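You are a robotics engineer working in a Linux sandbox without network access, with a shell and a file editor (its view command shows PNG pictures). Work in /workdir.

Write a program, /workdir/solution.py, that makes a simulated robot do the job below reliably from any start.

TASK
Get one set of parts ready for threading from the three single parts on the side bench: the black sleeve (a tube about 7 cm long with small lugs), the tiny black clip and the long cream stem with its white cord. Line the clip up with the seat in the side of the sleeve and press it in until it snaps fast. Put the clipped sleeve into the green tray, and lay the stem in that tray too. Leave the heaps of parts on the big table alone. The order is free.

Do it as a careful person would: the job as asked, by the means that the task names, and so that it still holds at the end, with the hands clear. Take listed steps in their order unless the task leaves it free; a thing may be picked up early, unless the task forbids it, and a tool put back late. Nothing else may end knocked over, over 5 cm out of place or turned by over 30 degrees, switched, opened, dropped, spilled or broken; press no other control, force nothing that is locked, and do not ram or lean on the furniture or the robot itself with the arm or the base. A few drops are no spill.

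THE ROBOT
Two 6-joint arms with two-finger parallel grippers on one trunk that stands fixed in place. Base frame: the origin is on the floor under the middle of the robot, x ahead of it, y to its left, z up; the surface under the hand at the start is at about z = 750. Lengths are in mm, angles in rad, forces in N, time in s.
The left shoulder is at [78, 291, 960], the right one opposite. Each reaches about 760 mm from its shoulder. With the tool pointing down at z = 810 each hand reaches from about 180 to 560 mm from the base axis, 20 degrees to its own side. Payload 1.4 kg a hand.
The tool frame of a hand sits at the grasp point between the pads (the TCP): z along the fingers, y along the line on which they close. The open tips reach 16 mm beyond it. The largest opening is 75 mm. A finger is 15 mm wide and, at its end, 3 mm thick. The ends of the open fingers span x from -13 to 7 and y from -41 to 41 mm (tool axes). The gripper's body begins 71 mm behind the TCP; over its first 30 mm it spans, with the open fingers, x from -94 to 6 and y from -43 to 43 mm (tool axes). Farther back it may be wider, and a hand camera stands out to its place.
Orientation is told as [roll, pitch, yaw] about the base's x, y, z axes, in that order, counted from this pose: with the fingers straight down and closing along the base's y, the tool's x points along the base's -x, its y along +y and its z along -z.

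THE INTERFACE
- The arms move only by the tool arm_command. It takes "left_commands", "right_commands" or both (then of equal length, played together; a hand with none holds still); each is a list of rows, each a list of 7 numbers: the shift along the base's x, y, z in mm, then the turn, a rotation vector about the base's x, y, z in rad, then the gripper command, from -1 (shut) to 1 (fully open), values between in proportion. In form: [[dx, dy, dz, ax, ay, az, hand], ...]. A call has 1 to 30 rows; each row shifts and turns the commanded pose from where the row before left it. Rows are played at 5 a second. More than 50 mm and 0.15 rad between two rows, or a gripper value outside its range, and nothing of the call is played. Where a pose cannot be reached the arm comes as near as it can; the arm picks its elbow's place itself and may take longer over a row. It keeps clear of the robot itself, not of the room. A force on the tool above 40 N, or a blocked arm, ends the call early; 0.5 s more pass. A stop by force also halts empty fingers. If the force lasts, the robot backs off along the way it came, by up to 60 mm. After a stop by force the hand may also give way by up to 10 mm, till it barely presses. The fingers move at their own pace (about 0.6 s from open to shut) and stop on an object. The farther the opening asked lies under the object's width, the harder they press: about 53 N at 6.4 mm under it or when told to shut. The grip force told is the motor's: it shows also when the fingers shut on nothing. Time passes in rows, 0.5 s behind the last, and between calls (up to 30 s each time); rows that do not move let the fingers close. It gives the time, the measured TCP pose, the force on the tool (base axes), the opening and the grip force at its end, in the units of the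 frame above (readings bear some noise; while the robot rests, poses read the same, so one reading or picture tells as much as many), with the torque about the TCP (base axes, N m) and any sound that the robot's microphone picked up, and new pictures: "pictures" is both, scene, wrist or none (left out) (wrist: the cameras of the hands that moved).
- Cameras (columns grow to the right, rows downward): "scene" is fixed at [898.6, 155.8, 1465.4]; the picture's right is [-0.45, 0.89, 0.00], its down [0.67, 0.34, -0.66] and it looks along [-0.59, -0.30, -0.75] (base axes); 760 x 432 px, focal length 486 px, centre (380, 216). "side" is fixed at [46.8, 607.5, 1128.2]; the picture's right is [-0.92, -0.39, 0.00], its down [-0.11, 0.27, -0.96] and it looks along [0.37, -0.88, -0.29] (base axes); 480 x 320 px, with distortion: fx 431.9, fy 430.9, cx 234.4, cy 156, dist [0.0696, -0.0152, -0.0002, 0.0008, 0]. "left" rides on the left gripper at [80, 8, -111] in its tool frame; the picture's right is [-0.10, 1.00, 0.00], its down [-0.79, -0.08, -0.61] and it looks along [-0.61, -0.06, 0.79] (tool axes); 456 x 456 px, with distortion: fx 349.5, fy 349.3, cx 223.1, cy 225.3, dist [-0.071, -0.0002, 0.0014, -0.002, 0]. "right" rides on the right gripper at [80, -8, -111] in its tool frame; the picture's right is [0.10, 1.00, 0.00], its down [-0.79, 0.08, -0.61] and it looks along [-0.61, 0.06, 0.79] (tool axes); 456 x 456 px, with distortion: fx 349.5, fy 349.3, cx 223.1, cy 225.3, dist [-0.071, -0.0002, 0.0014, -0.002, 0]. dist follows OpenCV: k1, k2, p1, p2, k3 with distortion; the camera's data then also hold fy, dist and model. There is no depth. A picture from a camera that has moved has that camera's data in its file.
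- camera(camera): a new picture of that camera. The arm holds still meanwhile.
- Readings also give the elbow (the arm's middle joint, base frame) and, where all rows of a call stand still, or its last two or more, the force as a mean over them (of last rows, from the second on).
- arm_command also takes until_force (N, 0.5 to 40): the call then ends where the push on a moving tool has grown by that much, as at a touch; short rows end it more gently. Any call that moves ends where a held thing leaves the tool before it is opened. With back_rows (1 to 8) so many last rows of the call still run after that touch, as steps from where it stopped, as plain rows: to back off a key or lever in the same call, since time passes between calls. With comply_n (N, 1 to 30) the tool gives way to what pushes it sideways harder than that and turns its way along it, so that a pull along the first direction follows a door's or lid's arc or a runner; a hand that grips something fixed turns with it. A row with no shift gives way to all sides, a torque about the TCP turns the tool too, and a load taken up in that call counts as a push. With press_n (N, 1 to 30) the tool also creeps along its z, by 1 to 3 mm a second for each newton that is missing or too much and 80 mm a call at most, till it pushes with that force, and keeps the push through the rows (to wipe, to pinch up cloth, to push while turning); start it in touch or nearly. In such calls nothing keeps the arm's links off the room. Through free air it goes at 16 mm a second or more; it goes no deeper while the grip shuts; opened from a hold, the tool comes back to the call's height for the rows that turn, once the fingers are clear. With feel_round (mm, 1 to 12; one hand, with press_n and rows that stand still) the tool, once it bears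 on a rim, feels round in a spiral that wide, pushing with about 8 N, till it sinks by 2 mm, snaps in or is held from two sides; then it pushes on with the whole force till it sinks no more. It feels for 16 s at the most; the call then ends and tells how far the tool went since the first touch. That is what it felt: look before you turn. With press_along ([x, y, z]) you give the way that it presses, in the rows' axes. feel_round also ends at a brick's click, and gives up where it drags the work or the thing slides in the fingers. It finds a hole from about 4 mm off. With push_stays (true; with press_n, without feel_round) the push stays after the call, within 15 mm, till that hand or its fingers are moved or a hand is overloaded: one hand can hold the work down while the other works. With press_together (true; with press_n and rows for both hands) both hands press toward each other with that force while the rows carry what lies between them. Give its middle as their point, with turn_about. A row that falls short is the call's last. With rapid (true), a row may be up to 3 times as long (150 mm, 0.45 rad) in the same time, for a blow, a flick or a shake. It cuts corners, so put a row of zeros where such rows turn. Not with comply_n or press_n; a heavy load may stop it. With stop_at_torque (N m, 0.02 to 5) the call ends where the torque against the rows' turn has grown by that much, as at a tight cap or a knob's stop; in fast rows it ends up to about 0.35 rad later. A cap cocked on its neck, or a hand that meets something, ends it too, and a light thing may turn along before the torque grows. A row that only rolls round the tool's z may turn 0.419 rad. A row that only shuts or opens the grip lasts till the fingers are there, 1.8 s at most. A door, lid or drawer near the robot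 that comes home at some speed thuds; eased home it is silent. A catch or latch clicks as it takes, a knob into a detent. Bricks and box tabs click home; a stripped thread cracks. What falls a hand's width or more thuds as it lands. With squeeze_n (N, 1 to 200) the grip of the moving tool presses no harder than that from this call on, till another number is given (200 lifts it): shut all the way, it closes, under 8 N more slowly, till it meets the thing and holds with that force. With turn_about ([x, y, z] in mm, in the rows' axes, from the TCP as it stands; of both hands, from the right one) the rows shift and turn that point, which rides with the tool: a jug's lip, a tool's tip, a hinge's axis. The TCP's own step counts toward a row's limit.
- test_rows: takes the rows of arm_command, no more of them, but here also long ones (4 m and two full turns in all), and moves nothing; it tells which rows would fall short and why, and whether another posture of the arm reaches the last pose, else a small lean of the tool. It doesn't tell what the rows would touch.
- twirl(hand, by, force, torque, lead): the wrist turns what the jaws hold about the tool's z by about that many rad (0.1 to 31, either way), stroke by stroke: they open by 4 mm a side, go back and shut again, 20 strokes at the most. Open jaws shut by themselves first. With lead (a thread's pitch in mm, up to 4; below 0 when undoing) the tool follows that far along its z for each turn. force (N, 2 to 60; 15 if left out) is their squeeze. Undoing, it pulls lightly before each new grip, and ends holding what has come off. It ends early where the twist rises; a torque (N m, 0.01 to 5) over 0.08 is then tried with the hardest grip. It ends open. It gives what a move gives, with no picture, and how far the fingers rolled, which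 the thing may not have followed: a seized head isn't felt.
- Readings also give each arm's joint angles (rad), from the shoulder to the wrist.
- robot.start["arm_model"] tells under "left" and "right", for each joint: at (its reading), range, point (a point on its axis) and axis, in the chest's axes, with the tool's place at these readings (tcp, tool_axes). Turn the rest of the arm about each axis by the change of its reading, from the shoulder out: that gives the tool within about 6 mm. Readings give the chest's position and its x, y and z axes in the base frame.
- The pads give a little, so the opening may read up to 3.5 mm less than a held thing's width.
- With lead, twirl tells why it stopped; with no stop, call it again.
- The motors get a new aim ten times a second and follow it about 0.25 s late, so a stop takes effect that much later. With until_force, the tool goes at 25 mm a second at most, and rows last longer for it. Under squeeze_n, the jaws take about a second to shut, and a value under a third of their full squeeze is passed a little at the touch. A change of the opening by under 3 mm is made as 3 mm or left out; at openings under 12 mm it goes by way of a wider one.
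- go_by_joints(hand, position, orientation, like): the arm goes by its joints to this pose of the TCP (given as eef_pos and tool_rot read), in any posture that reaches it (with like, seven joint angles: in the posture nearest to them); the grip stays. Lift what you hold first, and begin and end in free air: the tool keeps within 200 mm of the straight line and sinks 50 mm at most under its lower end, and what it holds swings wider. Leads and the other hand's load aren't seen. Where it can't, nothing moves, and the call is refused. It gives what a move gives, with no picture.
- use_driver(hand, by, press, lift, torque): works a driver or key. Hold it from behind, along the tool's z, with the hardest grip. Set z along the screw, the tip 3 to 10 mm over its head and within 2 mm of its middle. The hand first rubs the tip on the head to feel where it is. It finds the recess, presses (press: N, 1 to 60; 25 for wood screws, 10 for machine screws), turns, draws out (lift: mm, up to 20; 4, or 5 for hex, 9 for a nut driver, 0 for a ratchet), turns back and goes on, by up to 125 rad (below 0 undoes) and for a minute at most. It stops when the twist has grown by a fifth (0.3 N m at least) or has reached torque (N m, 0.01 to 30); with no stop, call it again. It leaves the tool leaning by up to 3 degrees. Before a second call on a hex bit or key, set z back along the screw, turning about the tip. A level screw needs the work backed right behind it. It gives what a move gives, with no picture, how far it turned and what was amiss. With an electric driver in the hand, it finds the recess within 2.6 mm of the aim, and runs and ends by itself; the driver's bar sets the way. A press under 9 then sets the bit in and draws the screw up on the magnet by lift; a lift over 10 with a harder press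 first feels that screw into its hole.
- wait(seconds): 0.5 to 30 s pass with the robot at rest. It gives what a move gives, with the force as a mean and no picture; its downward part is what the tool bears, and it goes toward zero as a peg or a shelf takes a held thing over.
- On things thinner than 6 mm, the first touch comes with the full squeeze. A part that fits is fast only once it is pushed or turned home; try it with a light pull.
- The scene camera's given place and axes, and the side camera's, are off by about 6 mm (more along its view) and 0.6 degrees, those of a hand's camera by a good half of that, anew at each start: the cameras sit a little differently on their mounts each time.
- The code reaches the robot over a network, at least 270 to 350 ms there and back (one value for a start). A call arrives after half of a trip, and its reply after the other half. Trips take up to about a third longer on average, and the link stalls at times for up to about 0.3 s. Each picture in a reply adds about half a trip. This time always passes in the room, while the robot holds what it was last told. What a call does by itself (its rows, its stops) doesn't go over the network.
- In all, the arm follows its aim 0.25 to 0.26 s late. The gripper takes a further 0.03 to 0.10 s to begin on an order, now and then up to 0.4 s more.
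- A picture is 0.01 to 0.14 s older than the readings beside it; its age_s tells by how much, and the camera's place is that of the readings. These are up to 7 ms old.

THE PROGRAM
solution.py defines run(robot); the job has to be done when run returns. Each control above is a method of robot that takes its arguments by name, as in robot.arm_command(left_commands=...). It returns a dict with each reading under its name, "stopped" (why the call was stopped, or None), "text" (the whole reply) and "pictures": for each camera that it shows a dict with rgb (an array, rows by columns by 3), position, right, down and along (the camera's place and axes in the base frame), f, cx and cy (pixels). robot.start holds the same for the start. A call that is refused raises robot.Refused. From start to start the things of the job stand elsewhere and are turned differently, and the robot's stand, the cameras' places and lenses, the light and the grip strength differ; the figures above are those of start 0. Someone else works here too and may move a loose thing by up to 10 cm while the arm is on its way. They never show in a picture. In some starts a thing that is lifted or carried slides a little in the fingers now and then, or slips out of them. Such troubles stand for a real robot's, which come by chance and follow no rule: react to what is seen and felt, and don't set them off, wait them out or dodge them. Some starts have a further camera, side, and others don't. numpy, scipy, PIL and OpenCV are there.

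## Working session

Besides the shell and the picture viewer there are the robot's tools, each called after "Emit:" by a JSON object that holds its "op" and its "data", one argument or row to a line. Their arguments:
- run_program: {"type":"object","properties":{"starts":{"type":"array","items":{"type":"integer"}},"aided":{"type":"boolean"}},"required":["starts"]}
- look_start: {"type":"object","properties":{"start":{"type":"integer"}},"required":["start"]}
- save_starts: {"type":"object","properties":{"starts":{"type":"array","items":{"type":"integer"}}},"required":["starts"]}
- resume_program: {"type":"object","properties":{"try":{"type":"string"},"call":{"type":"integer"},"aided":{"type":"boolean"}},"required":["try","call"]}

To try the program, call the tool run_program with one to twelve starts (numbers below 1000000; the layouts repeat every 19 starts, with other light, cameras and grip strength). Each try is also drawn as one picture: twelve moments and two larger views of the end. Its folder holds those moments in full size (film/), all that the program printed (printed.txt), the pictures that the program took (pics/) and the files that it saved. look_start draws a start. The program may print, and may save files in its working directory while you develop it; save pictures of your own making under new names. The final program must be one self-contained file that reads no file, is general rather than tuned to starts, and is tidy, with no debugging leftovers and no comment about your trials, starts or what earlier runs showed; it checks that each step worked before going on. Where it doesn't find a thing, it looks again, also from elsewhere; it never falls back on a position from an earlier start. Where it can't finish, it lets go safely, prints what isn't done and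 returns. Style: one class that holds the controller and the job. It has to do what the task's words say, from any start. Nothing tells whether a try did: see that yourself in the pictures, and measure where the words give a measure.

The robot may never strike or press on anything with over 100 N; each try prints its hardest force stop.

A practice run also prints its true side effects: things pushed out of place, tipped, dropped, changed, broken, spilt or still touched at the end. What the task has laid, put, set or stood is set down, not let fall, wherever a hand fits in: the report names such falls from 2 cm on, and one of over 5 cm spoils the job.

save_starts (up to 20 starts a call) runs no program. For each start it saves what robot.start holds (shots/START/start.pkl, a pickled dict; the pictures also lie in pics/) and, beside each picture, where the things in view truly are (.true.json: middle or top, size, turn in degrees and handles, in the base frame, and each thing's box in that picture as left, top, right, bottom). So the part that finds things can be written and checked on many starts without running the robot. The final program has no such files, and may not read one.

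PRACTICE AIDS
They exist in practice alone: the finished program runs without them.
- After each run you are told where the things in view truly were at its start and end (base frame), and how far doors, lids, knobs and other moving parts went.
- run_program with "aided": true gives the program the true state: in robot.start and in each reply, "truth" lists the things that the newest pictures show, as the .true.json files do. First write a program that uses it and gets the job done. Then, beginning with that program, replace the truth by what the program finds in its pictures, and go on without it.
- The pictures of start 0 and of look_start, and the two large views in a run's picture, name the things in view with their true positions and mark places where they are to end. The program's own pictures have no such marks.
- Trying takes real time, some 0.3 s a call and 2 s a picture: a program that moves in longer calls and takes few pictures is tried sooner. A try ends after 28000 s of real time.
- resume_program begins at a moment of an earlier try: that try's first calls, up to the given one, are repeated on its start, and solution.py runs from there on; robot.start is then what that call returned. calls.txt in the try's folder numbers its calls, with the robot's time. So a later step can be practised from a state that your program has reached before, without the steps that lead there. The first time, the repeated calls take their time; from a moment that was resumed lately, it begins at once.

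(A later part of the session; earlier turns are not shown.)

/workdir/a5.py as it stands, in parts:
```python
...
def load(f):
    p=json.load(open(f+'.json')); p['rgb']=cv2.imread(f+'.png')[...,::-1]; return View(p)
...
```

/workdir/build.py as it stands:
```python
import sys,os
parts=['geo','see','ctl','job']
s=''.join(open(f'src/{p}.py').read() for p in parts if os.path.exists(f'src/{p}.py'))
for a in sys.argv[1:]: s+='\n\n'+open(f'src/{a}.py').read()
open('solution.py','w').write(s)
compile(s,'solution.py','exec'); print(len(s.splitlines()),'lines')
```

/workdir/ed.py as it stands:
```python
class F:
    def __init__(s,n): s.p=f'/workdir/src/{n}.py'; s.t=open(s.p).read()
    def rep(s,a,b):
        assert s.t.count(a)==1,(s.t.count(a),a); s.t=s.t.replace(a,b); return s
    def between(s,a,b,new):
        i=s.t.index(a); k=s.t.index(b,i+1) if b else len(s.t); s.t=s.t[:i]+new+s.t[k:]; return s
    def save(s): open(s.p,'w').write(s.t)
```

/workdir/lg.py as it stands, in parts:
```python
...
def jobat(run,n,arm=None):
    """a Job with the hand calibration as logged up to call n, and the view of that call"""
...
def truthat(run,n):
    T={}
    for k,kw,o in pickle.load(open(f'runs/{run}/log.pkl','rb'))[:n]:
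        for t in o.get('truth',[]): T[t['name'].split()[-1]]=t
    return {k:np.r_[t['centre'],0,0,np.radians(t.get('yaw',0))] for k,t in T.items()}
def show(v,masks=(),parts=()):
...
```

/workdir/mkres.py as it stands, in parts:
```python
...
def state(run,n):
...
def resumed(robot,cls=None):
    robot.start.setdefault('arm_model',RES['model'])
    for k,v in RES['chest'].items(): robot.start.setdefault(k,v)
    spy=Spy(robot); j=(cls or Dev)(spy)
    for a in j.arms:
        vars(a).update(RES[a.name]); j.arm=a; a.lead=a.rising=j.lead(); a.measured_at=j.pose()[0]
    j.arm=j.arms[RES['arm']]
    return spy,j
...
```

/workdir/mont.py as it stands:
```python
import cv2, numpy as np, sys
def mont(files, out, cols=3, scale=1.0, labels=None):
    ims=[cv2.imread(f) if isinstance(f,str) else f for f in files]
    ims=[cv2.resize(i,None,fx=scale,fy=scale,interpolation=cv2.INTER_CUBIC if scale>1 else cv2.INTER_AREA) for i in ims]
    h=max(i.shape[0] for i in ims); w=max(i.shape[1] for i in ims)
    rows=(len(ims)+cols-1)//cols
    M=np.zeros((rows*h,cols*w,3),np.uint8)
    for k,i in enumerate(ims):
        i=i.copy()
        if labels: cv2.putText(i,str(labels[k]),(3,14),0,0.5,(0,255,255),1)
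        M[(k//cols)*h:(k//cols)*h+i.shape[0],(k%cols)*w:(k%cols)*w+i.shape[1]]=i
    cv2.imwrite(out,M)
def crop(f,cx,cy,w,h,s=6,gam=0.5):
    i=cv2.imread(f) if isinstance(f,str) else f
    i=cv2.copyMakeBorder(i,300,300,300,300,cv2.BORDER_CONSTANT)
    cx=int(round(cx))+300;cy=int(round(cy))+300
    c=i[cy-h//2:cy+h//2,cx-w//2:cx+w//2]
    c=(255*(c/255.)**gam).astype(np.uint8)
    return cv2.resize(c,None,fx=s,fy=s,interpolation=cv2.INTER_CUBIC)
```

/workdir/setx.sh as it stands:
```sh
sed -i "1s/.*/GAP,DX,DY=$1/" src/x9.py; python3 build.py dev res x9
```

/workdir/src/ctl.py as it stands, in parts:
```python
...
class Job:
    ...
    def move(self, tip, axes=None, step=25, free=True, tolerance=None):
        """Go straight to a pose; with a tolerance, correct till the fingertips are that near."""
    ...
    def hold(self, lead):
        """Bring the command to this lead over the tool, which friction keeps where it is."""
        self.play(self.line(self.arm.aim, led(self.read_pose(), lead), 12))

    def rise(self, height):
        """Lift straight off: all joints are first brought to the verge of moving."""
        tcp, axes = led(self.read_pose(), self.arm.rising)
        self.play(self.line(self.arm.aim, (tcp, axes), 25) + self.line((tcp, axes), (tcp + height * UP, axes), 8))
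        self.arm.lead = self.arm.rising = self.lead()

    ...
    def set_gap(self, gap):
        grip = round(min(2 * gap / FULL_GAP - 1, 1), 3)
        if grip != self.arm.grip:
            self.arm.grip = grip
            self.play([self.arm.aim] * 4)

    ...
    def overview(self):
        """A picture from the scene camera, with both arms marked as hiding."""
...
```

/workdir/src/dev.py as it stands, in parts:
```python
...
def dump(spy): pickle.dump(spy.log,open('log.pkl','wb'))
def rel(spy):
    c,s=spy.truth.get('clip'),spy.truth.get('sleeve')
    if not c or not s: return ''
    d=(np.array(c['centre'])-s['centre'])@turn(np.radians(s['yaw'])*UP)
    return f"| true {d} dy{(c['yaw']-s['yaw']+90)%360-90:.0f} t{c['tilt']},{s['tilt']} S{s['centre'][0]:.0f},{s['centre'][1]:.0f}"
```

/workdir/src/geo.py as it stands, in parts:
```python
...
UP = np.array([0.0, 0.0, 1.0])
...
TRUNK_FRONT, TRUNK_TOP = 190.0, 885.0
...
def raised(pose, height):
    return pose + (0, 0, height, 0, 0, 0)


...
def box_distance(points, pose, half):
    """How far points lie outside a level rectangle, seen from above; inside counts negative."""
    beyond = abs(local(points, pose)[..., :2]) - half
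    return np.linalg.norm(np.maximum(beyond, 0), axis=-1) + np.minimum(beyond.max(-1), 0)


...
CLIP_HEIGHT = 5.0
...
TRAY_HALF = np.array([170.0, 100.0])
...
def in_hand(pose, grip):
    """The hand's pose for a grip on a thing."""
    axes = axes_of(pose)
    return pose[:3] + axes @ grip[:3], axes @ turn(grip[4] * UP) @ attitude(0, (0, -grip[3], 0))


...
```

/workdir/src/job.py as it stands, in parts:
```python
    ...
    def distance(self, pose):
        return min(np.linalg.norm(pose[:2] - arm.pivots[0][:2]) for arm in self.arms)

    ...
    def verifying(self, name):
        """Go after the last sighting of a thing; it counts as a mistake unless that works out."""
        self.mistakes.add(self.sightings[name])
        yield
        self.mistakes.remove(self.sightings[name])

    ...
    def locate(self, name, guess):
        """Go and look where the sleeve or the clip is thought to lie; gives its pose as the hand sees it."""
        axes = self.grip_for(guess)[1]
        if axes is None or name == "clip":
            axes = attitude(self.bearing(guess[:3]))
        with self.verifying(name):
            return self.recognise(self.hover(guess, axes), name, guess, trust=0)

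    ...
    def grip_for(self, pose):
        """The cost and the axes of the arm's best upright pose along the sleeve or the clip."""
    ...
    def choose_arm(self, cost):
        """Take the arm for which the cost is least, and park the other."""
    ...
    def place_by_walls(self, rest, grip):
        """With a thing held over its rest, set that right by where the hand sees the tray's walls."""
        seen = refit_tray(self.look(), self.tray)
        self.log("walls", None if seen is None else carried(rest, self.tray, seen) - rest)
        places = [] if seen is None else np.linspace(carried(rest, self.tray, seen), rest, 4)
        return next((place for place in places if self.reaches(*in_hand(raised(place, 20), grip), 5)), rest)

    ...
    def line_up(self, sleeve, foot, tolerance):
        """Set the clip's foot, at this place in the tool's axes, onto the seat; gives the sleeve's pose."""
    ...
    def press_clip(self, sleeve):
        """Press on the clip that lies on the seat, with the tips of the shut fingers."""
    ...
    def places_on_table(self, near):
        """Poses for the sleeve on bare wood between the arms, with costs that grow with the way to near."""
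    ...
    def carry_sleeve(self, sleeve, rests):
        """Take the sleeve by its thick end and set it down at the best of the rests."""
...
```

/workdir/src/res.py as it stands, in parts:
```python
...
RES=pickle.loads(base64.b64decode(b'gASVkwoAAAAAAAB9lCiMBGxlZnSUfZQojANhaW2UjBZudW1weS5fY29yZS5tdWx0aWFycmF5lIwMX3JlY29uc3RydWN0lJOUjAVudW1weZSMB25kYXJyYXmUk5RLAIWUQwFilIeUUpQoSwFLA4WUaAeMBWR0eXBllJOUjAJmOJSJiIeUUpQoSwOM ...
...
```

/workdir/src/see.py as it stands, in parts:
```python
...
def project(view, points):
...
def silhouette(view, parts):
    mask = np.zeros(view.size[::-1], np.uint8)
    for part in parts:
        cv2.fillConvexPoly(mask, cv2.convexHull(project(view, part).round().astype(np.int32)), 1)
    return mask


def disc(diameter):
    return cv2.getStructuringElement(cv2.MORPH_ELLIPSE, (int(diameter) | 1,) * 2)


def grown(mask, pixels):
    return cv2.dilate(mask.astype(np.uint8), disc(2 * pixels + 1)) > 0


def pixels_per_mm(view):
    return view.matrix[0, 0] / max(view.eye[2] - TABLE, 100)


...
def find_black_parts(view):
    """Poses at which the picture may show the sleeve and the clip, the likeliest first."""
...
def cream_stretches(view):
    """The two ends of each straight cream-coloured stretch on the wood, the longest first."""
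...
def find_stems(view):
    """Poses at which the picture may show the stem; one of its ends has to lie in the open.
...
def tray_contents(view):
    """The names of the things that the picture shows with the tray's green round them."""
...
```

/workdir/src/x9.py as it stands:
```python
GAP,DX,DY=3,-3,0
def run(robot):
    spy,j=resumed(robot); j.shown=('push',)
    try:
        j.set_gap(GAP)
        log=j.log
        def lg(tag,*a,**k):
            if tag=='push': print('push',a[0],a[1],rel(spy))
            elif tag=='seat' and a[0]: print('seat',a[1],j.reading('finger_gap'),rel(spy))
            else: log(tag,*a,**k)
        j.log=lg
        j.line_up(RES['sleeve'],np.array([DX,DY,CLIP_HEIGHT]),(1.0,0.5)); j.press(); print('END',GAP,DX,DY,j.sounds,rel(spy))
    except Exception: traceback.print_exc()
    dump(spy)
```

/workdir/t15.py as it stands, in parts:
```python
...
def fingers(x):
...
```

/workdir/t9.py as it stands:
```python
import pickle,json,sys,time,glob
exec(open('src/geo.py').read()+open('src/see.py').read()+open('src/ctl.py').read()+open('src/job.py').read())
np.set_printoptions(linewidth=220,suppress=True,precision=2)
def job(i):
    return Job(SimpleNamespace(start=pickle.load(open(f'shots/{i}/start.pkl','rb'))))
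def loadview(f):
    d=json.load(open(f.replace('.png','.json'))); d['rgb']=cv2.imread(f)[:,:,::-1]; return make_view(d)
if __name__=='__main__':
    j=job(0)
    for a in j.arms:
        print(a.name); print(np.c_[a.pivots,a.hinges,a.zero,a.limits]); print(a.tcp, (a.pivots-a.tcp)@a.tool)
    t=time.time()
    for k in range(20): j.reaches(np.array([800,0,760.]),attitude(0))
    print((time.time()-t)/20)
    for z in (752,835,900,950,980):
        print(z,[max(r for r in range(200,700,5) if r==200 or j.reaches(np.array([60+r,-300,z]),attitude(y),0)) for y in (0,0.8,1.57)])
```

Emit:
{"op": "resume_program", "data": {
  "try": "044_start129",
  "call": 166,
  "aided": true
}}

```text
start 129: the program ran to its end; ended at 291 s after 18 calls; force stops 0; side effects: none; picture: runs/049_start129/film.png
truly, at the start (base frame, mm): spare black sleeve middle [439.0, 100.0, 758.0], turned 50.0 degrees; green tray middle [525.0, -123.0, 776.0], turned 2.0 degrees; spare stem middle [389.0, -24.0, 754.0], turned 10.0 degrees; stem's tied cord middle [289.0, -141.0, 752.0]; loose clip middle [280.0, 120.0, 752.0], turned 180.0 degrees
truly, at the end (base frame, mm): spare black sleeve middle [440.0, 97.0, 758.0], turned 50.0 degrees; green tray middle [531.0, -122.0, 772.0], turned 2.0 degrees; spare stem middle [506.0, -110.0, 759.0], turned 91.0 degrees; loose clip middle [442.0, 99.0, 767.0], turned -130.0 degrees; white tip middle [503.0, 4.0, 757.0], turned to -1.2 degrees (shut 0.0, open 90.0); stem's tied cord middle [545.0, -198.0, 755.0]
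truly, parts that move: white tip turns from 0 (shut) to 90 (open) degrees: -1.2 at the start, -1.2 to -1.2 on the way, -1.2 at the end
seat [-0.1 -1.3  0.4] 2.6 | true [ 1.4 -0.1 10. ] dy180 t0,0 S440,98
seat [-0.4  0.2  0.4] 2.6 | true [ 1.4 -0.1 10. ] dy180 t0,0 S440,98
push 6 [ 0.4  1.2 -1.8] | true [ 1.4 -0.1 10. ] dy180 t1,0 S440,98
push 9 [-0.2  0.9 -2.6] | true [ 2.2  0.5 10. ] dy180 t1,0 S440,97
  [16] heard: snap
push 12 [-0.3 -0.  -4. ] | true [ 2.8 -0.2  9. ] dy180 t1,0 S440,97
END 3 0 -3 ['snap'] | true [ 2.8 -0.2  9. ] dy180 t0,0 S440,97
```

```bash
cd /workdir && sh setx.sh 3,3,0
```

```text
1507 lines
```

Emit:
{"op": "resume_program", "data": {
  "try": "044_start129",
  "call": 166,
  "aided": true
}}

```text
start 129: the program ran to its end; ended at 285 s after 15 calls; force stops 0; side effects: none; picture: runs/050_start129/film.png
truly, at the start (base frame, mm): spare black sleeve middle [439.0, 100.0, 758.0], turned 50.0 degrees; green tray middle [525.0, -123.0, 776.0], turned 2.0 degrees; spare stem middle [389.0, -24.0, 754.0], turned 10.0 degrees; stem's tied cord middle [289.0, -141.0, 752.0]; loose clip middle [280.0, 120.0, 752.0], turned 180.0 degrees
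truly, at the end (base frame, mm): spare black sleeve middle [440.0, 97.0, 758.0], turned 50.0 degrees; green tray middle [531.0, -122.0, 772.0], turned 2.0 degrees; spare stem middle [506.0, -110.0, 759.0], turned 91.0 degrees; loose clip middle [442.0, 99.0, 767.0], turned -130.0 degrees; white tip middle [503.0, 4.0, 757.0], turned to -1.2 degrees (shut 0.0, open 90.0); stem's tied cord middle [545.0, -198.0, 755.0]
truly, parts that move: white tip turns from 0 (shut) to 90 (open) degrees: -1.2 at the start, -1.2 to -1.2 on the way, -1.2 at the end
seat [-0.4 -0.4  0.4] 2.6 | true [ 1.4 -0.1 10. ] dy180 t1,0 S440,98
push 6 [-0.7  0.5 -1.8] | true [ 2.2  0.5 10. ] dy180 t2,0 S440,97
push 9 [-0.7  0.1 -2.4] | true [2.2 0.5 9. ] dy180 t2,0 S440,97
  [13] heard: snap
push 12 [-0.7  0.4 -3.8] | true [ 2.8 -0.2  9. ] dy180 t2,0 S440,97
END 3 3 0 ['snap'] | true [ 2.8 -0.2  9. ] dy180 t0,0 S440,97
```

```bash
cd /workdir && sh setx.sh 3,-3,0
```

```text
1507 lines
```

Emit:
{"op": "resume_program", "data": {
  "try": "044_start129",
  "call": 166,
  "aided": true
}}

```text
start 129: the program ran to its end; ended at 296 s after 21 calls; force stops 0; side effects: none; picture: runs/051_start129/film.png
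truly, at the start (base frame, mm): spare black sleeve middle [439.0, 100.0, 758.0], turned 50.0 degrees; green tray middle [525.0, -123.0, 776.0], turned 2.0 degrees; spare stem middle [389.0, -24.0, 754.0], turned 10.0 degrees; stem's tied cord middle [289.0, -141.0, 752.0]; loose clip middle [280.0, 120.0, 752.0], turned 180.0 degrees
truly, at the end (base frame, mm): spare black sleeve middle [440.0, 98.0, 758.0], turned 50.0 degrees; green tray middle [531.0, -122.0, 772.0], turned 2.0 degrees; spare stem middle [506.0, -110.0, 759.0], turned 91.0 degrees; loose clip middle [441.0, 99.0, 767.0], turned -130.0 degrees; white tip middle [503.0, 4.0, 757.0], turned to -1.2 degrees (shut 0.0, open 90.0); stem's tied cord middle [545.0, -198.0, 755.0]
truly, parts that move: white tip turns from 0 (shut) to 90 (open) degrees: -1.2 at the start, -1.2 to -1.2 on the way, -1.2 at the end
seat [-0.8 -0.8  0.4] 2.6 | true [ 1.4 -0.1 10. ] dy180 t1,0 S440,98
seat [ 0.6 -0.2  0.4] 2.6 | true [ 1.4 -0.1 10. ] dy180 t1,0 S440,98
push 6 [-0.1  0.4 -1.8] | true [ 1.4 -0.1 10. ] dy180 t1,0 S440,98
push 9 [-0.1  1.2 -2.3] | true [ 1.4 -0.1 10. ] dy180 t1,0 S440,98
  [19] heard: snap
push 12 [-0.2  0.5 -3.7] | true [ 1.4 -0.1  9. ] dy180 t1,0 S440,98
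END 3 -3 0 ['snap'] | true [ 1.4 -0.1  9. ] dy180 t0,0 S440,98
```

```bash
cd /workdir && grep -v " track " runs/044_start128/more.txt | cut -c1-170 | sed -n '1,40p'; sed -n '/\[6[0-9]\]/,/\[100\]/p' runs/044_start131/more.txt | cut -c1-200 | head; python3 - <<'EOF'
from lg import *
ims=[];L=[]
for run,n,P in (('044_start129',219,(650,364,752)),('044_start129',268,(815,-234,752)),('044_start126',56,(640,54,753))):
    j,v=jobat(run,n); im=show(v); c=project(v,np.array(P,float))[0].astype(int); cv2.circle(im,tuple(c.tolist()),14,(0,0,255),1); ims.append(im); L.append(f'{run} {n}')
mont(ims,'v/a.png',2,0.85,L)
EOF
```

```text
[3] r search tray 0 [ 531.  -181.7  741.3    0.     0.     1.6]
[3] r left the stem is not in the tray the clip is not fast in the sleeve the sleeve is not in the tray
[4] r search stem 0 [ 294.5 -104.5  753.5    0.     0.     0.2]
[11] r hand [[-4.21  3.09 -0.79] [-0.01  5.1   0.6 ] [ 0.05  2.45 -4.75]] [-0.35  3.79 -1.64] [-3.23  2.72  4.58] 0.93
[14] r tray [ 0.  98.5 24.   0.   0. ] [-8.5 -0.2 -0.   0.   0.  -0. ] [ -20. -100.    0.    0.    0.    0.]
[19] r clasp tray 2.8 [ 422.6 -182.   775.7]
[34] r search tray 0 [ 511.6 -286.   740.1    0.     0.     1.6]
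[34] r left the stem is not in the tray the tray is not back in its place the clip is not fast in the sleeve the sleeve is not in the tray
[35] r search stem 0 [ 287.4 -107.7  753.5    0.     0.     0.2]
[42] r hand [[ 0.06  0.37  1.83] [ 0.03  0.65  0.32] [ 0.29  0.84 -0.74]] [ 0.14  4.18 -1.17] [-0.21  0.59 -0.21] 0.93
[44] r stem [291.7 -74.7 753.5   0.    0.    0.2]
[44] r stem plan [50.  0. -3.  0.  0.] [ 478.2 -195.1  756.     0.     0.     4.7]
[53] r clasp stem 4.8 [341.4 -66.4 747.1]
[61] r walls [ 5.   2.2  0.   0.   0.  -0. ]
[71] r stowed stem True
[74] r search tray 0 [ 514.5 -289.2  744.7    0.     0.     1.6]
[74] r left the tray is not back in its place the clip is not fast in the sleeve the sleeve is not in the tray
[82] r hand [[-0.48  0.36 -0.88] [ 0.27  1.71 -0.44] [ 1.17  0.37  2.48]] [ 0.46  5.   -0.78] [-0.08 -0.3   0.45] 0.94
[85] r tray [ 0.  98.5 24.   0.   0. ] [-1.7  0.2  0.   0.   0.  -0. ] [ 16.6 107.5   0.    0.    0.    0. ]
[89] r clasp tray 2.8 [ 415.6 -289.8  775. ]
[102] r search tray 0 [ 535.2 -181.6  753.3    0.     0.     1.6]
[102] r left the clip is not fast in the sleeve the sleeve is not in the tray
[103] r search sleeve 0 [330.4  69.4 758.4   0.    0.    1.4]
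[104] r search clip 0 [ 811.8 -462.6  752.5    0.     0.     0.9]
[111] r hand [[-0.02 -0.5   0.28] [-0.17 -0.53  4.17] [-0.   -0.73  2.44]] [-0.04  4.7   1.51] [ 0.11 -0.07 -0.47] 0.93
[113] r recognise sleeve [321.  104.8 755.7] [  0.2   0.  260.3] 1.71
[113] r sleeve plan [-19.6   0.   -6.    0.3   3.1] [300.  -80.  758.4   0.    0.    3.1]
[118] r recognise sleeve [323.2 105.9 765. ] [  1.    0.  260.1] 1.59
[126] r clasp sleeve 18.4 [329.1 129.2 760. ]
[132] r walls [11.8 39.1  0.   0.   0.   0. ]
[143] r search tray 0 [ 535.8 -181.2  750.9    0.     0.     1.6]
[143] r left the clip is not fast in the sleeve the sleeve is not in the tray
[144] r search sleeve 0 [309.6 -71.5 758.4   0.    0.   -3.1]
[145] r search clip 0 [279.6  58.1 752.5   0.    0.   -3.1]
[148] r recognise sleeve [307.3 -41.4 753.8] [  -0.1    0.  -179.5] 1.96
[150] r recognise clip [268.7  93.7 752.5] [   0.     0.  -190.6] 2.81
[154] r recognise clip [275.6  93.3 752.5] [  0.    0.  178.7] 2.13
[161] r table 750.57
[164] r pick [ 0.4  4.2 -0.4] [-0.5  0.1 -0.6]
[167] r pick [-0.7  0.8  2. ] [-0.5 -0.   2.7]
[64] l stowed stem True
[67] r search tray 0 [558.4 246.6 749.1   0.    0.    0. ]
[67] r left the tray is not back in its place the clip is not fast in the sleeve the sleeve is not in the tray
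[71] l tray [-168.5    0.    24.     0.     4.7] [11.7  4.4 -0.4  0.   0.  -0. ] [  57.9 -124.8    0.     0.     0.     0. ]
[76] l clasp tray 2.7 [400.2 246.6 771.5]
  [84] left hand out of reach, approached as far as the arm can: row 1 (row 1: the arm can't take that pose from this posture; short by 0.0 mm and 0.052 rad)
[84] SETBACK the left arm fell short
[89] r search tray 0 [627.  116.3 756.3   0.    0.    0. ]
[89] r left the clip is not fast in the sleeve the sleeve is not in the tray
[90] r search sleeve 0 [ 320.6 -104.3  758.4    0.     0.    -2.9]
```

View /workdir/v/a.png

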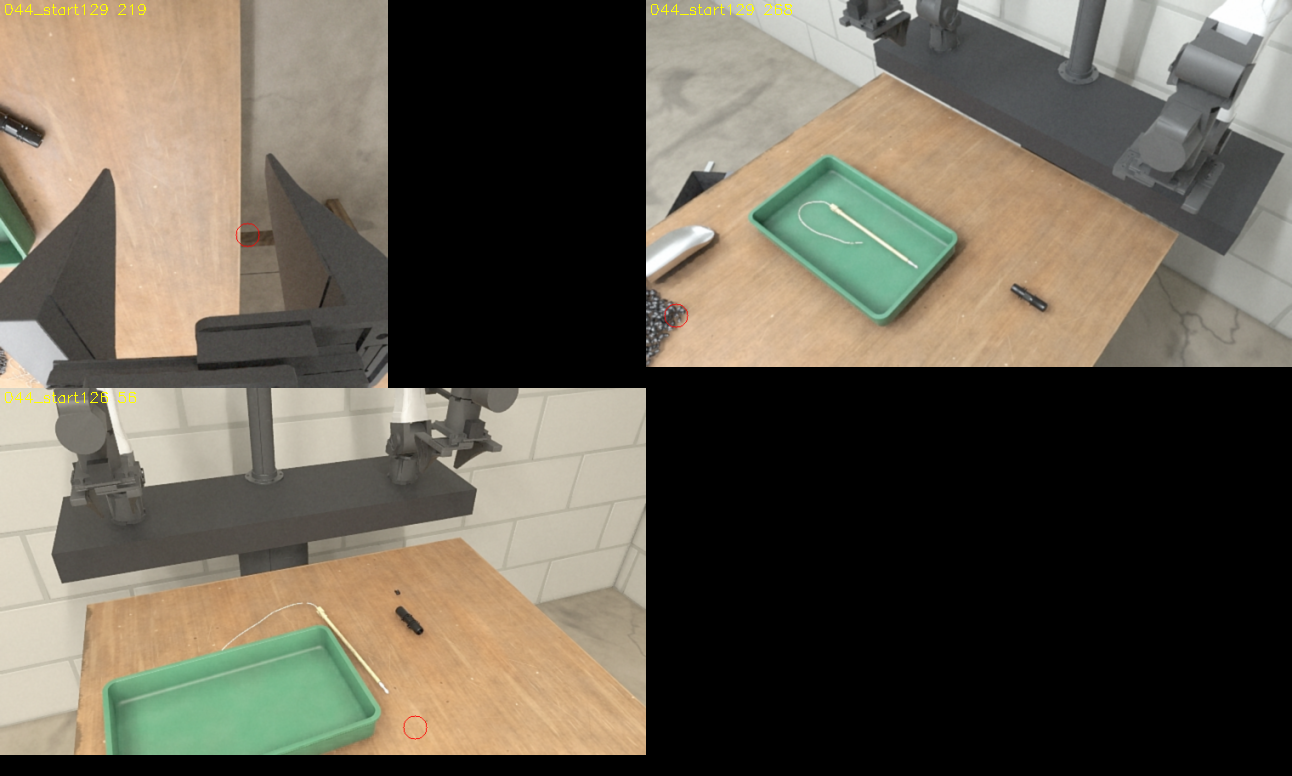

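```bash
cd /workdir && python3 - <<'EOF'
from lg import *
from mont import crop
j,v=jobat('044_start126',56); j.scene_drop=8; v=j.overview()
print(cream_stretches(v)); print(find_stems(v))
scale=pixels_per_mm(v)
bright, yellow, blue = (cv2.morphologyEx(cv2.GaussianBlur(image, (0, 0), max(0.5, scale)), cv2.MORPH_TOPHAT, disc(22 * scale)) for image in (v.bright, v.yellow, np.log(v.rgb[..., 2] + 8)))
m=(bright > 0.17) & (yellow > 0.045)
a=v.rgb.astype(np.uint8)[:,:,::-1].copy(); b=a.copy(); b[m]=(0,0,255); b[v.green]=(255,0,0)
c=np.dstack([(bright*600).clip(0,255)]*3).astype(np.uint8); d=np.dstack([(yellow*1500).clip(0,255)]*3).astype(np.uint8)
mont([crop(x,420,305,130,130,3,1) for x in (a,b,c,d)],'v/a.png',4,0.8)
j,v=jobat('044_start128',104); print(find_black_parts(v))
log=pickle.load(open('runs/044_start131/log.pkl','rb'))
for n in range(80,86): print(n,log[n-1][1].get('left_commands',[[]])[0],log[n-1][2].get('left_joint angles'),log[n-1][2].get('left_eef_pos'),log[n-1][2].get('left_finger_gap'))
print(j.arms[0].limits)
EOF
```

```text
[array([[550.73,  36.68, 753.5 ],
       [446.17,  18.96, 753.5 ]]), array([[401.67,   9.87, 753.5 ],
       [342.21,   1.  , 753.5 ]])]
[array([645.33,  52.71, 753.5 ,   0.  ,   0.  ,   3.31]), array([342.21,   1.  , 753.5 ,   0.  ,   0.  ,   0.15])]
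{'sleeve': [array([348.6 ,  73.9 , 758.4 ,   0.  ,   0.  ,   1.35])], 'clip': [array([ 819.29, -446.44,  752.5 ,    0.  ,    0.  ,    0.92]), array([298.02,  63.09, 752.5 ,   0.  ,   0.  ,  -2.91])]}
80 [4.4, -9.0, -0.1, 0.001, -0.002, -0.0, -1.0] [0.501, 0.906, 0.0, 1.187, 1.087, 1.562, -1.011] [461.3, 120.8, 813.7] 2.7
81 [-2.3, -0.1, -6.2, 0.009, 0.011, 0.003, -1.0] [0.506, 0.937, 0.0, 1.176, 1.091, 1.567, -0.995] [457.7, 120.8, 803.1] 2.7
82 [0.0, 0.0, -3.6, -0.0, 0.0, 0.0, -1.0] [0.506, 0.962, 0.0, 1.194, 1.026, 1.571, -0.995] [462.8, 118.8, 786.6] 2.7
83 [5.1, -2.0, 5.3, -0.007, -0.019, -0.001, -1.0] [0.506, 0.965, 0.0, 1.189, 1.028, 1.571, -0.995] [463.5, 118.5, 786.6] 2.7
84 [0.0, 0.0, 0.0, 0.0, 0.0, 0.0, 0.2] [0.504, 0.965, 0.0, 1.189, 1.033, 1.567, -0.995] [462.3, 118.9, 786.4] 44.7
85 [0.0, 0.0, 0.0, 0.0, 0.0, 0.0, 0.192] [0.504, 0.965, 0.0, 1.189, 1.033, 1.567, -0.995] [462.3, 118.9, 786.4] 44.7
[[-2.58  3.02]
 [-1.54  2.06]
 [ 0.03  3.05]
 [-1.54  1.54]
 [ 0.03  3.11]
 [-2.06  2.06]]
```

View /workdir/v/a.png

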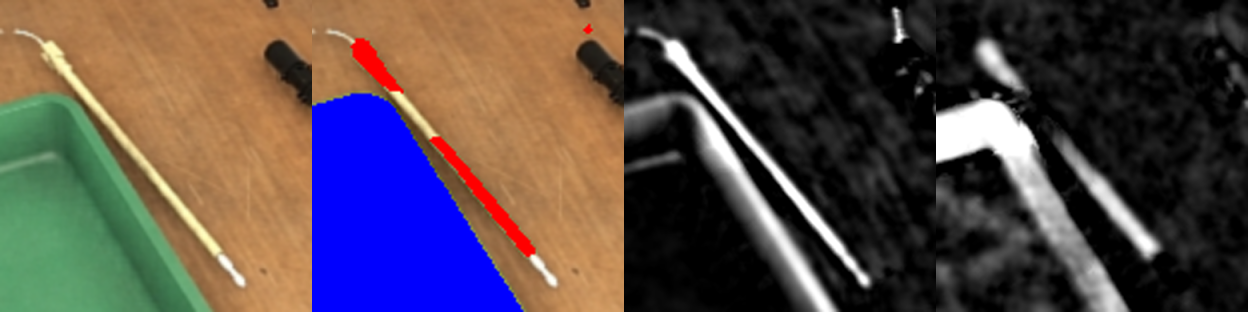

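```bash
cd /workdir && python3 t13.py > /tmp/t13_before.txt 2>&1; python3 t17.py 042 043 > /tmp/t17_before.txt 2>&1; cat > /tmp/e.py <<'EOF'
import sys; sys.path.insert(0,'/workdir')
from ed import F
g=F('geo')
g.rep("BLUR_DEPTH = 2.0 ","PRESS_GAP = 3.0                                  # fingertips this far apart bear on both sides of the clip\nBLUR_DEPTH = 2.0 ")
g.rep("CRAMPED = 800.0 ","""RANGES = {"clip": 600, "sleeve": 690, "stem": 780, "tray": 780}    # how far from a shoulder to look
CRAMPED = 800.0 """)
g.save()
s=F('see')
s.rep('''    scale = pixels_per_mm(view)
    bright, yellow, blue = (''','''    scale = pixels_per_mm(view)
    yellow = np.where(grown(view.green, 2), np.percentile(view.yellow, 25), view.yellow)
    bright, yellow, blue = (''')
s.rep("for image in (view.bright, view.yellow, np.log","for image in (view.bright, yellow, np.log")
s.save()
j=F('job')
j.rep('''            for pose in [pose for pose in find(self.view) if self.distance(pose) < 780 and pose[0] > 190][:2]:
''','''            poses = [pose for pose in find(self.view) if self.distance(pose) < RANGES[name] and pose[0] > TRUNK_FRONT]
            for pose in poses[:2]:
''')
j.rep('''            return self.carry_sleeve(sleeve, self.places_on_table(clip))
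''','''            with self.verifying("clip"):
                self.choose_arm(lambda: self.grip_for(clip)[0])
            return self.carry_sleeve(sleeve, self.places_on_table(self.locate("clip", clip)))
''')
j.rep('''with the tips of the shut fingers."""
        self.set_gap(0)
''','''with the tips of both fingers."""
        self.set_gap(PRESS_GAP)
''')
j.rep("np.array([0, 0, CLIP_HEIGHT]), (1.5, 0.9))","np.array([0, 0, CLIP_HEIGHT]), (1.5, 1.0))")
j.rep('''        place = self.place_by_walls(rest, grip)
        self.move(*in_hand(raised(place, 55), grip), step=12)
''','''        place = self.place_by_walls(rest, grip) if box_distance(rest[:3], self.tray, TRAY_HALF) < 0 else rest
        self.move(*in_hand(raised(place, 55), grip), step=12)
''')
j.save()
EOF
python3 /tmp/e.py; python3 t13.py > /tmp/t13_after.txt 2>&1; python3 t17.py 042 043 > /tmp/t17_after.txt 2>&1; tail -5 /tmp/t13_before.txt; diff /tmp/t13_before.txt /tmp/t13_after.txt | head -40;  tail -12 /tmp/t17_before.txt; echo; tail -12 /tmp/t17_after.txt; cat t17.py
```

```text
  7 tray[ -5. -10.   2.] stem[ -7. -14.] dy-2 h[] n1 sleeve[ 2. -8.] n1 clip[-2. -9.] n1  {'sleeve'}
105 tray[-4.  9.  5.] stem[-11.   7.] dy0 h[] n1 sleeve[-6. 12.] n1   NOCLIP
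2 bad of 79
043_start108 41 stem [ g0.6 revTrue [63.  8.] sat98
043_start112 4 search stem g1.15 revTrue [ 16. -16.] sat158
043_start112 4 search stem g1.3 revTrue [ 42. -17.] sat178
043_start112 34 search stem g1.15 revFalse [-127.   -9.] sat158
043_start112 34 search stem g1.3 revTrue [ 65. -17.] sat178
043_start113 4 search stem g0.6 revFalse [-41.  10.] sat70
043_start113 4 search stem g1 revFalse [-41.  10.] sat116
043_start113 4 search stem g1.15 revFalse [-41.  10.] sat133
043_start113 32 search stem g0.6 revFalse [-41.  10.] sat70
043_start113 32 search stem g1 revFalse [-41.  10.] sat116
043_start113 32 search stem g1.15 revFalse [-41.  10.] sat134
122 views

043_start108 41 stem [ g0.6 revTrue [63.  8.] sat98
043_start112 4 search stem g1.15 revTrue [ 16. -16.] sat158
043_start112 4 search stem g1.3 revTrue [ 42. -17.] sat178
043_start112 34 search stem g1.15 revFalse [-127.   -9.] sat158
043_start112 34 search stem g1.3 revTrue [ 65. -17.] sat178
043_start113 4 search stem g0.6 revFalse [-41.  10.] sat70
043_start113 4 search stem g1 revFalse [-41.  10.] sat116
043_start113 4 search stem g1.15 revFalse [-41.  10.] sat133
043_start113 32 search stem g0.6 revFalse [-41.  10.] sat70
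043_start113 32 search stem g1 revFalse [-41.  10.] sat116
043_start113 32 search stem g1.15 revFalse [-41.  10.] sat134
122 views
# stem finder on run pictures under exposure changes
from lg import *
import re,sys
from multiprocessing import Pool
np.set_printoptions(precision=0,suppress=True)
def regain(v,g):
    rgb=(v.rgb*g).clip(0,255); w=make_view(dict(right=v.axes[:,0],down=v.axes[:,1],along=v.axes[:,2],f=v.matrix[0,0],fy=v.matrix[1,1],cx=v.matrix[0,2],cy=v.matrix[1,2],dist=v.lens,position=v.eye,rgb=rgb)); w.hidden=v.hidden; return w
def one(d):
    run=d[5:]; out=[]; log=pickle.load(open(d+'/log.pkl','rb')); cnt=0
    for l in open(d+'/more.txt'):
        m=re.match(r'\[(\d+)\] \w (search stem|stem \[|stem None|stem$|clasp stem)',l)
        if not m: continue
        n=int(m[1])
        while log[n-1][0]!='camera': n-=1
        j,v0=jobat(run,n); T=truthat(run,n)['stem']; head=T[:3]-101*heading(T[5]); cnt+=1
        for g in (0.6,1,1.15,1.3):
            v=regain(v0,g) if g!=1 else v0
            if m[2]=='clasp stem':
                ok=any(abs(local(T[:3],stem_pose(e))[1])<35 and abs(wrap(stem_pose(e)[5]-T[5],np.pi))<0.2 for e in cream_stretches(v))
                if not ok: out.append(f'{run} {n} take g{g} NONE')
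                continue
            st=[s for s in find_stems(v) if j.distance(s)<780 and s[0]>190]
            if not st: out.append(f'{run} {n} {m[2]} g{g} NONE'); continue
            s=st[0]; rev=np.cos(s[5]-T[5])<0
            if rev: s=end_for_end(s)
            e=local(s[:3],np.r_[head,0,0,T[5]])[:2]
            if (rev and m[2]=='search stem') or abs(e[0])>38 or abs(e[1])>45: out.append(f'{run} {n} {m[2]} g{g} rev{rev} {e} sat{(v.rgb[...,1][v.wood].mean()):.0f}')
    return out,cnt
if __name__=='__main__':
    R=Pool(2).map(one,sorted(sum((glob.glob(f'runs/{r}_start*') for r in sys.argv[1:]),[])))
    for o,c in R:
        for l in o: print(l)
    print(sum(c for o,c in R),'views')
```

```bash
cd /workdir && cat > t25.py <<'EOF'
from lg import *
import sys
from multiprocessing import Pool
def one(d):
    run=d[5:]; log=pickle.load(open(d+'/log.pkl','rb')); out=[]; cnt=0
    for n,c in enumerate(log,1):
        if c[0]=='camera' and c[1]['camera']=='scene':
            j,v=jobat(run,n); T=truthat(run,n)
            if any(np.linalg.norm(j.state[a+'_eef_pos'][:2]-np.array([228,291*s]))>80 for a,s in(('left',1),('right',-1))): continue
            tray=T['tray']+(0,0,0,0,0,np.pi/2); cnt+=1
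            want={k for k in('stem','sleeve') if k in T and box_distance(T[k][:3],tray,TRAY_HALF)<-10}
            got=tray_contents(v)
            if got!=want: out.append(f'{run} {n} want {want} got {got}')
    return out,cnt
if __name__=='__main__':
    R=Pool(2).map(one,sorted(sum((glob.glob(f'runs/{r}_start*') for r in sys.argv[1:]),[])))
    for o,c in R:
        for l in o: print(l)
    print(sum(c for o,c in R),'views')
EOF
python3 t25.py 042 043 044; python3 - <<'EOF'
from lg import *
j,v=jobat('044_start126',56); j.scene_drop=8; v=j.overview()
print(find_stems(v))
EOF
```

```text
042_start101 71 want {'stem'} got set()
042_start101 98 want {'stem'} got set()
042_start101 99 want {'stem'} got set()
042_start101 100 want {'stem'} got set()
042_start101 176 want {'stem'} got set()
042_start101 177 want {'stem'} got set()
042_start101 215 want {'sleeve', 'stem'} got {'sleeve'}
042_start102 16 want set() got {'sleeve'}
042_start102 17 want set() got {'sleeve'}
042_start102 138 want {'stem'} got {'sleeve', 'stem'}
042_start102 139 want {'stem'} got {'sleeve', 'stem'}
042_start102 140 want {'stem'} got {'sleeve', 'stem'}
042_start102 207 want {'stem'} got {'sleeve', 'stem'}
042_start102 208 want {'stem'} got {'sleeve', 'stem'}
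042_start107 4 want set() got {'sleeve'}
042_start107 30 want set() got {'sleeve', 'stem'}
042_start107 31 want set() got {'sleeve', 'stem'}
044_start124 233 want {'sleeve', 'stem'} got {'stem'}
470 views
[array([342.36,   0.35, 753.5 ,   0.  ,   0.  ,   0.17])]
```

```bash
cd /workdir && python3 - <<'EOF'
from lg import *
from mont import crop
ims=[];L=[]
for run,n in (('042_start101',98),('042_start102',16),('042_start102',139),('042_start107',4),('042_start107',30),('044_start124',233)):
    j,v=jobat(run,n)
    green = cv2.morphologyEx(v.green.astype(np.uint8), cv2.MORPH_OPEN, disc(5))
    red, shade, _ = (v.rgb / np.median(v.rgb[v.green], 0)).transpose(2, 0, 1)
    inside = cv2.morphologyEx(green, cv2.MORPH_CLOSE, disc(30 * pixels_per_mm(v))) > 0
    inside &= ~v.green & ~grown(silhouette(v, v.hidden), 3)
    im=show(v,((shade<0.6)&inside,(red>1.35)&inside)); ims.append(im); L.append(f'{run} {n}')
mont(ims,'v/a.png',2,0.8,L)
EOF
```

```text
(no output)
```

View /workdir/v/a.png

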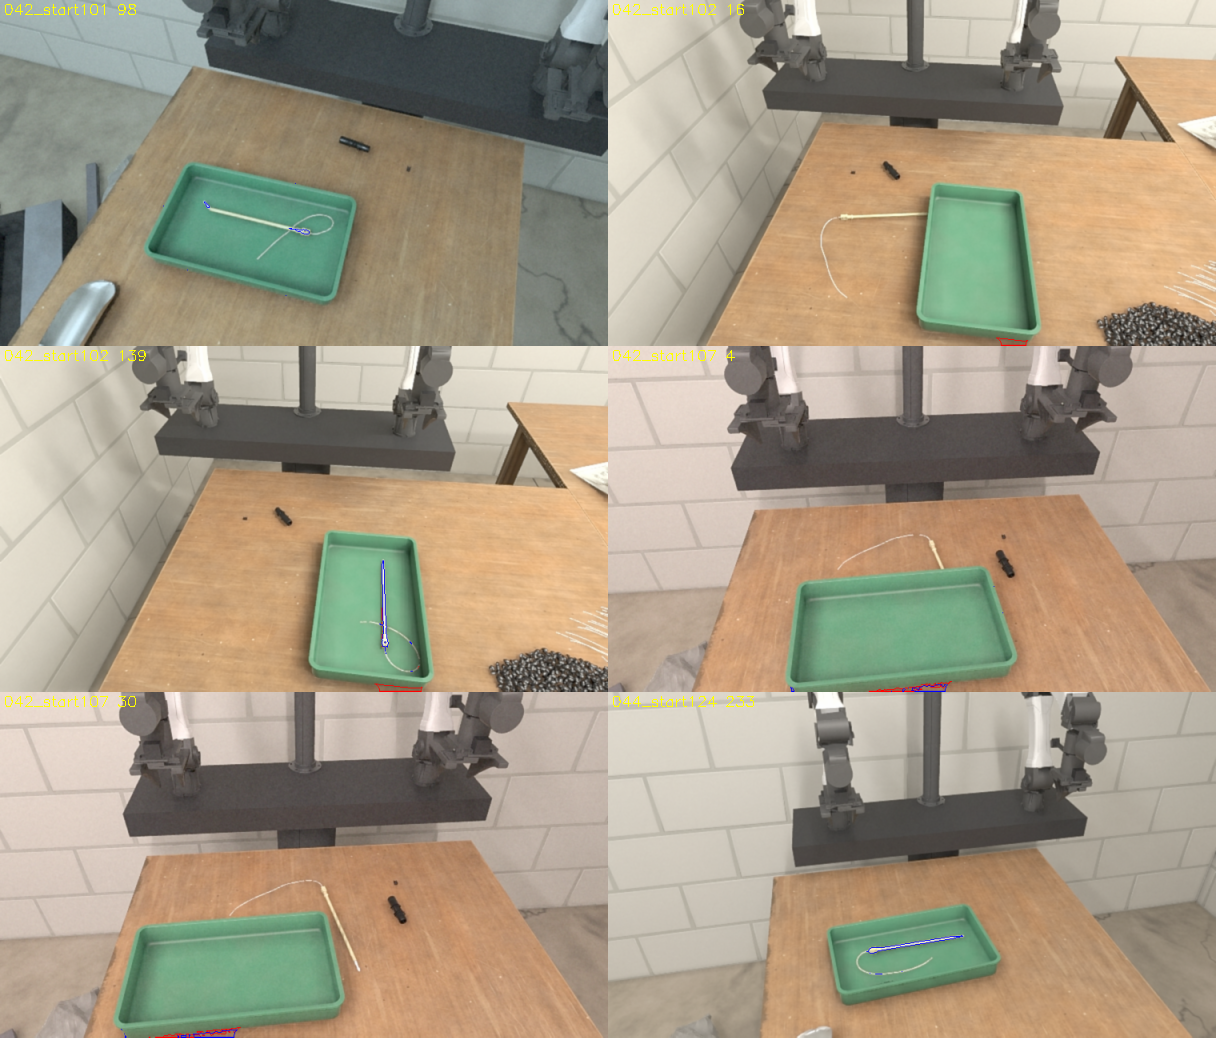

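```bash
cd /workdir && cat > t26.py <<'EOF'
from lg import *
import sys,re
rows=[]
for d in sorted(sum((glob.glob(f'runs/{r}_start*') for r in sys.argv[1:]),[])):
    run=d[5:]; seen=set()
    for l in open(d+'/more.txt'):
        m=re.match(r'\[(\d+)\] \w (stowed stem|stem \[|search sleeve|recognise sleeve|tray \[)',l)
        if not m or m[2] in seen: continue
        seen.add(m[2]); j,v=jobat(run,int(m[1]))
        r,g,b=np.log(cv2.GaussianBlur(v.rgb,(0,0),0.8)+8).transpose(2,0,1)
        wood=np.median((r-g)[v.wood]) if v.wood.sum()>500 else np.nan
        gr=cv2.morphologyEx(v.green.astype(np.uint8),cv2.MORPH_OPEN,disc(15))>0
        tr=np.percentile((g-r)[gr],[2,50]) if gr.sum()>500 else [np.nan]*2
        th=cv2.morphologyEx(r,cv2.MORPH_TOPHAT,disc(25)); near=grown(gr,12) if m[2] in('stowed stem','search sleeve') else v.wood|True
        st=np.nan
        if m[2] in('stowed stem','search sleeve','stem ['):
            k=np.argsort(-((th*near)*(r>np.percentile(r,97))).ravel())[:200]; st=np.median((g-r).ravel()[k])
        rows.append((run,m[2],wood,np.percentile(r-g,85),*tr,st))
for key,rev in((6,True),(5,False),(2,False)):
    print('--',key)
    for x in sorted([x for x in rows if not np.isnan(x[key])],key=lambda x:x[key],reverse=rev)[:9]: print(x[0],x[1],np.array(x[2:]))
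EOF
python3 t26.py 037 041 042 043 044
```

```text
-- 6
042_start101 search sleeve [0.14 0.15 0.19 0.67 0.13]
041_start101 search sleeve [0.14 0.15 0.27 0.68 0.12]
043_start113 search sleeve [0.23 0.23 0.22 0.6  0.04]
044_start131 stowed stem [0.09 0.07 0.2  0.52 0.03]
044_start129 search sleeve [0.23 0.24 0.19 0.54 0.03]
042_start105 search sleeve [0.29 0.28 0.18 0.5  0.03]
044_start123 search sleeve [0.27 0.26 0.21 0.51 0.02]
044_start127 search sleeve [0.3  0.3  0.17 0.49 0.02]
043_start117 search sleeve [0.3  0.3  0.18 0.5  0.02]
-- 5
041_start101 recognise sleeve [0.28 0.32 0.13 0.18  nan]
043_start120 recognise sleeve [0.27 0.3  0.12 0.18  nan]
041_start134 search sleeve [ 0.32  0.36  0.13  0.19 -0.32]
037_start6 recognise sleeve [0.24 0.27 0.13 0.2   nan]
037_start4 recognise sleeve [0.33 0.4  0.13 0.2   nan]
041_start134 recognise sleeve [0.33 0.38 0.13 0.2   nan]
037_start14 stem [ [ 0.32  0.4   0.14  0.2  -0.14]
042_start6 recognise sleeve [0.25 0.27 0.13 0.21  nan]
037_start3 stem [ [ 0.31  0.38  0.14  0.21 -0.1 ]
-- 2
044_start126 stowed stem [ 0.07  0.07  0.26  0.45 -0.02]
042_start103 stowed stem [ 0.07  0.09  0.24  0.43 -0.  ]
043_start117 stowed stem [ 0.07  0.07  0.25  0.48 -0.06]
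042_start104 stowed stem [ 0.08  0.06  0.21  0.42 -0.01]
042_start101 stowed stem [ 0.09  0.06  0.21  0.42 -0.01]
043_start113 stowed stem [0.09 0.06 0.23 0.5  0.  ]
044_start123 stowed stem [ 0.09  0.08  0.22  0.41 -0.02]
041_start134 stowed stem [ 0.09  0.11  0.24  0.41 -0.04]
041_start3 stowed stem [ 0.09  0.12  0.25  0.44 -0.06]
```

```bash
cd /workdir && cat > /tmp/e.py <<'EOF'
import sys; sys.path.insert(0,'/workdir')
from ed import F
s=F('see'); g=F('geo')
f=s if 'def make_view' in s.t else g
f.rep('''    return SimpleNamespace(
        eye=''','''    ridge = cv2.morphologyEx(r, cv2.MORPH_TOPHAT, disc(21)) > 0.3
    return SimpleNamespace(
        eye=''')
f.rep("green=(g - r > 0.12) & (g - b > 0.05)","green=(g - r > 0.12 + 0.1 * ridge) & (g - b > 0.05)")
s.rep('''    inside = cv2.morphologyEx(green, cv2.MORPH_CLOSE, disc(30 * pixels_per_mm(view))) > 0
''','''    inside = cv2.morphologyEx(green, cv2.MORPH_CLOSE, disc(30 * pixels_per_mm(view)), borderValue=0) > 0
''')
s.save()
if f is g: g.save()
EOF
python3 /tmp/e.py; python3 t25.py 042 043 044;  python3 t13.py | diff /tmp/t13_before.txt - ; cat > t27.py <<'EOF'
from lg import *
import sys,re
for d in sorted(sum((glob.glob(f'runs/{r}_start*') for r in sys.argv[1:]),[])):
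    run=d[5:]; o=[]
    for l in open(d+'/more.txt'):
        m=re.match(r'\[(\d+)\] \w stowed (\w+) (\w+)',l)
        if m:
            j,v=jobat(run,int(m[1])); ok=m[2] in tray_contents(v)
            if not ok or m[3]!='True': print(run,l.strip(),ok)
EOF
python3 t27.py 041 042 043 044
```

```text
044_start124 233 want {'stem', 'sleeve'} got {'stem'}
470 views
1d0
<   7 tray[ -5. -10.   2.] stem[ -7. -14.] dy-2 h[] n1 sleeve[ 2. -8.] n1 clip[-2. -9.] n1  {'sleeve'}
3c2
< 2 bad of 79
---
> 1 bad of 79
041_start6 [295] r stowed sleeve False True
042_start110 [205] l stowed sleeve False False
044_start122 [215] l stowed sleeve False False
```

```bash
cd /workdir && python3 mkres.py 044_start129 151 >/dev/null && cat > src/x9.py <<'EOF'
GAP,DX,DY=0,0,0
def run(robot):
    spy,j=resumed(robot)
    try:
        log=j.log
        def lg(tag,*a,**k):
            if tag=='push': print('push',a[0],a[1],rel(spy))
            elif tag=='seat' and a[0]: print('seat',a[1],rel(spy))
            elif tag=='after': print('after',a[0],rel(spy))
            else: log(tag,*a,**k)
        j.log=lg
        j.move(j.pose()[0]+10*UP); j.arm.rising=j.arm.lead; j.move(j.pose()[0]-10*UP)
        sleeve=j.line_up(RES['sleeve'],np.array([-1.5+DX,DY,1.8]),(0.7,0.6))
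        j.hold((j.arm.lead + j.arm.rising) / 2); j.set_gap(25); j.rise(12); j.log('after','open')
        j.press_clip(sleeve)
    except Setback as e: print(e)
    except Exception: traceback.print_exc()
    print('END',GAP,DX,DY,j.sounds,rel(spy))
    dump(spy)
EOF
sh setx.sh 3,2.5,0
```

```text
1519 lines
```

Emit:
{"op": "resume_program", "data": {
  "try": "044_start129",
  "call": 151,
  "aided": true
}}

```text
start 129: the program ran to its end; ended at 347 s after 65 calls; force stops 0; side effects: none; picture: runs/052_start129/film.png
truly, at the start (base frame, mm): spare black sleeve middle [439.0, 100.0, 758.0], turned 50.0 degrees; green tray middle [525.0, -123.0, 776.0], turned 2.0 degrees; spare stem middle [389.0, -24.0, 754.0], turned 10.0 degrees; stem's tied cord middle [289.0, -141.0, 752.0]; loose clip middle [280.0, 120.0, 752.0], turned 180.0 degrees
truly, at the end (base frame, mm): spare black sleeve middle [440.0, 105.0, 758.0], turned 46.0 degrees; green tray middle [531.0, -122.0, 772.0], turned 2.0 degrees; spare stem middle [506.0, -110.0, 759.0], turned 91.0 degrees; loose clip middle [442.0, 107.0, 767.0], turned -134.0 degrees; white tip middle [503.0, 4.0, 757.0], turned to -1.2 degrees (shut 0.0, open 90.0); stem's tied cord middle [545.0, -198.0, 755.0]
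truly, parts that move: white tip turns from 0 (shut) to 90 (open) degrees: -1.2 at the start, -1.2 to -1.2 on the way, -1.2 at the end
seat [ 1.  -0.5  0.4] | true [ 4.9 -1.1 11. ] dy180 t0,0 S439,100
seat [-2.3  0.3  0.4] | true [ 2.1 -0.9 10. ] dy180 t1,0 S439,101
seat [ 2.9 -1.7  0.4] | true [ 6.9 -2.  11. ] dy180 t0,0 S437,100
seat [ 0.1 -1.1  0.4] | true [ 4.1 -1.8 11. ] dy180 t0,0 S437,100
seat [-2.1  0.6  0.4] | true [ 2.8 -0.1 10. ] dy182 t1,0 S438,101
seat [-0.2 -0.7  0.4] | true [ 4.2 -0.2 11. ] dy180 t0,0 S438,101
seat [-2.6  0.7  0.4] | true [ 2.2  0.5 10. ] dy178 t0,0 S440,103
seat [ 0.2 -1.9  0.4] | true [ 3.3 -2.4 11. ] dy180 t1,0 S438,104
seat [ 0.1 -1.   0.4] | true [ 4.1 -1.8 11. ] dy180 t0,0 S438,104
seat [-2.6  0.7  0.4] | true [ 2.1 -0.7 10. ] dy184 t1,0 S439,105
seat [0.4 0.  0.4] | true [ 4.2 -1.5 11. ] dy180 t0,0 S439,105
after open | true [ 1.4 -0.  10. ] dy180 t0,0 S441,106
seat [-1.5  0.4  0.4] | true [ 1.4 -0.  10. ] dy180 t1,0 S441,106
seat [0.5 0.1 0.4] | true [ 1.4 -0.  10. ] dy180 t1,0 S441,106
push 6 [-0.3  0.4 -1.6] | true [ 2.8 -0.  10. ] dy180 t1,0 S440,105
push 9 [-0.3  0.3 -2.4] | true [ 2.1  0.7 10. ] dy180 t1,0 S440,105
  [63] heard: snap
push 12 [-0.4  0.9 -3.9] | true [ 2.8 -0.   9. ] dy180 t1,0 S440,105
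after press | true [ 2.8 -0.   9. ] dy180 t0,0 S440,105
END 3 2.5 0 ['snap'] | true [ 2.8 -0.   9. ] dy180 t0,0 S440,105
```

```bash
cd /workdir && sh setx.sh 3,-2.5,0
```

```text
1519 lines
```

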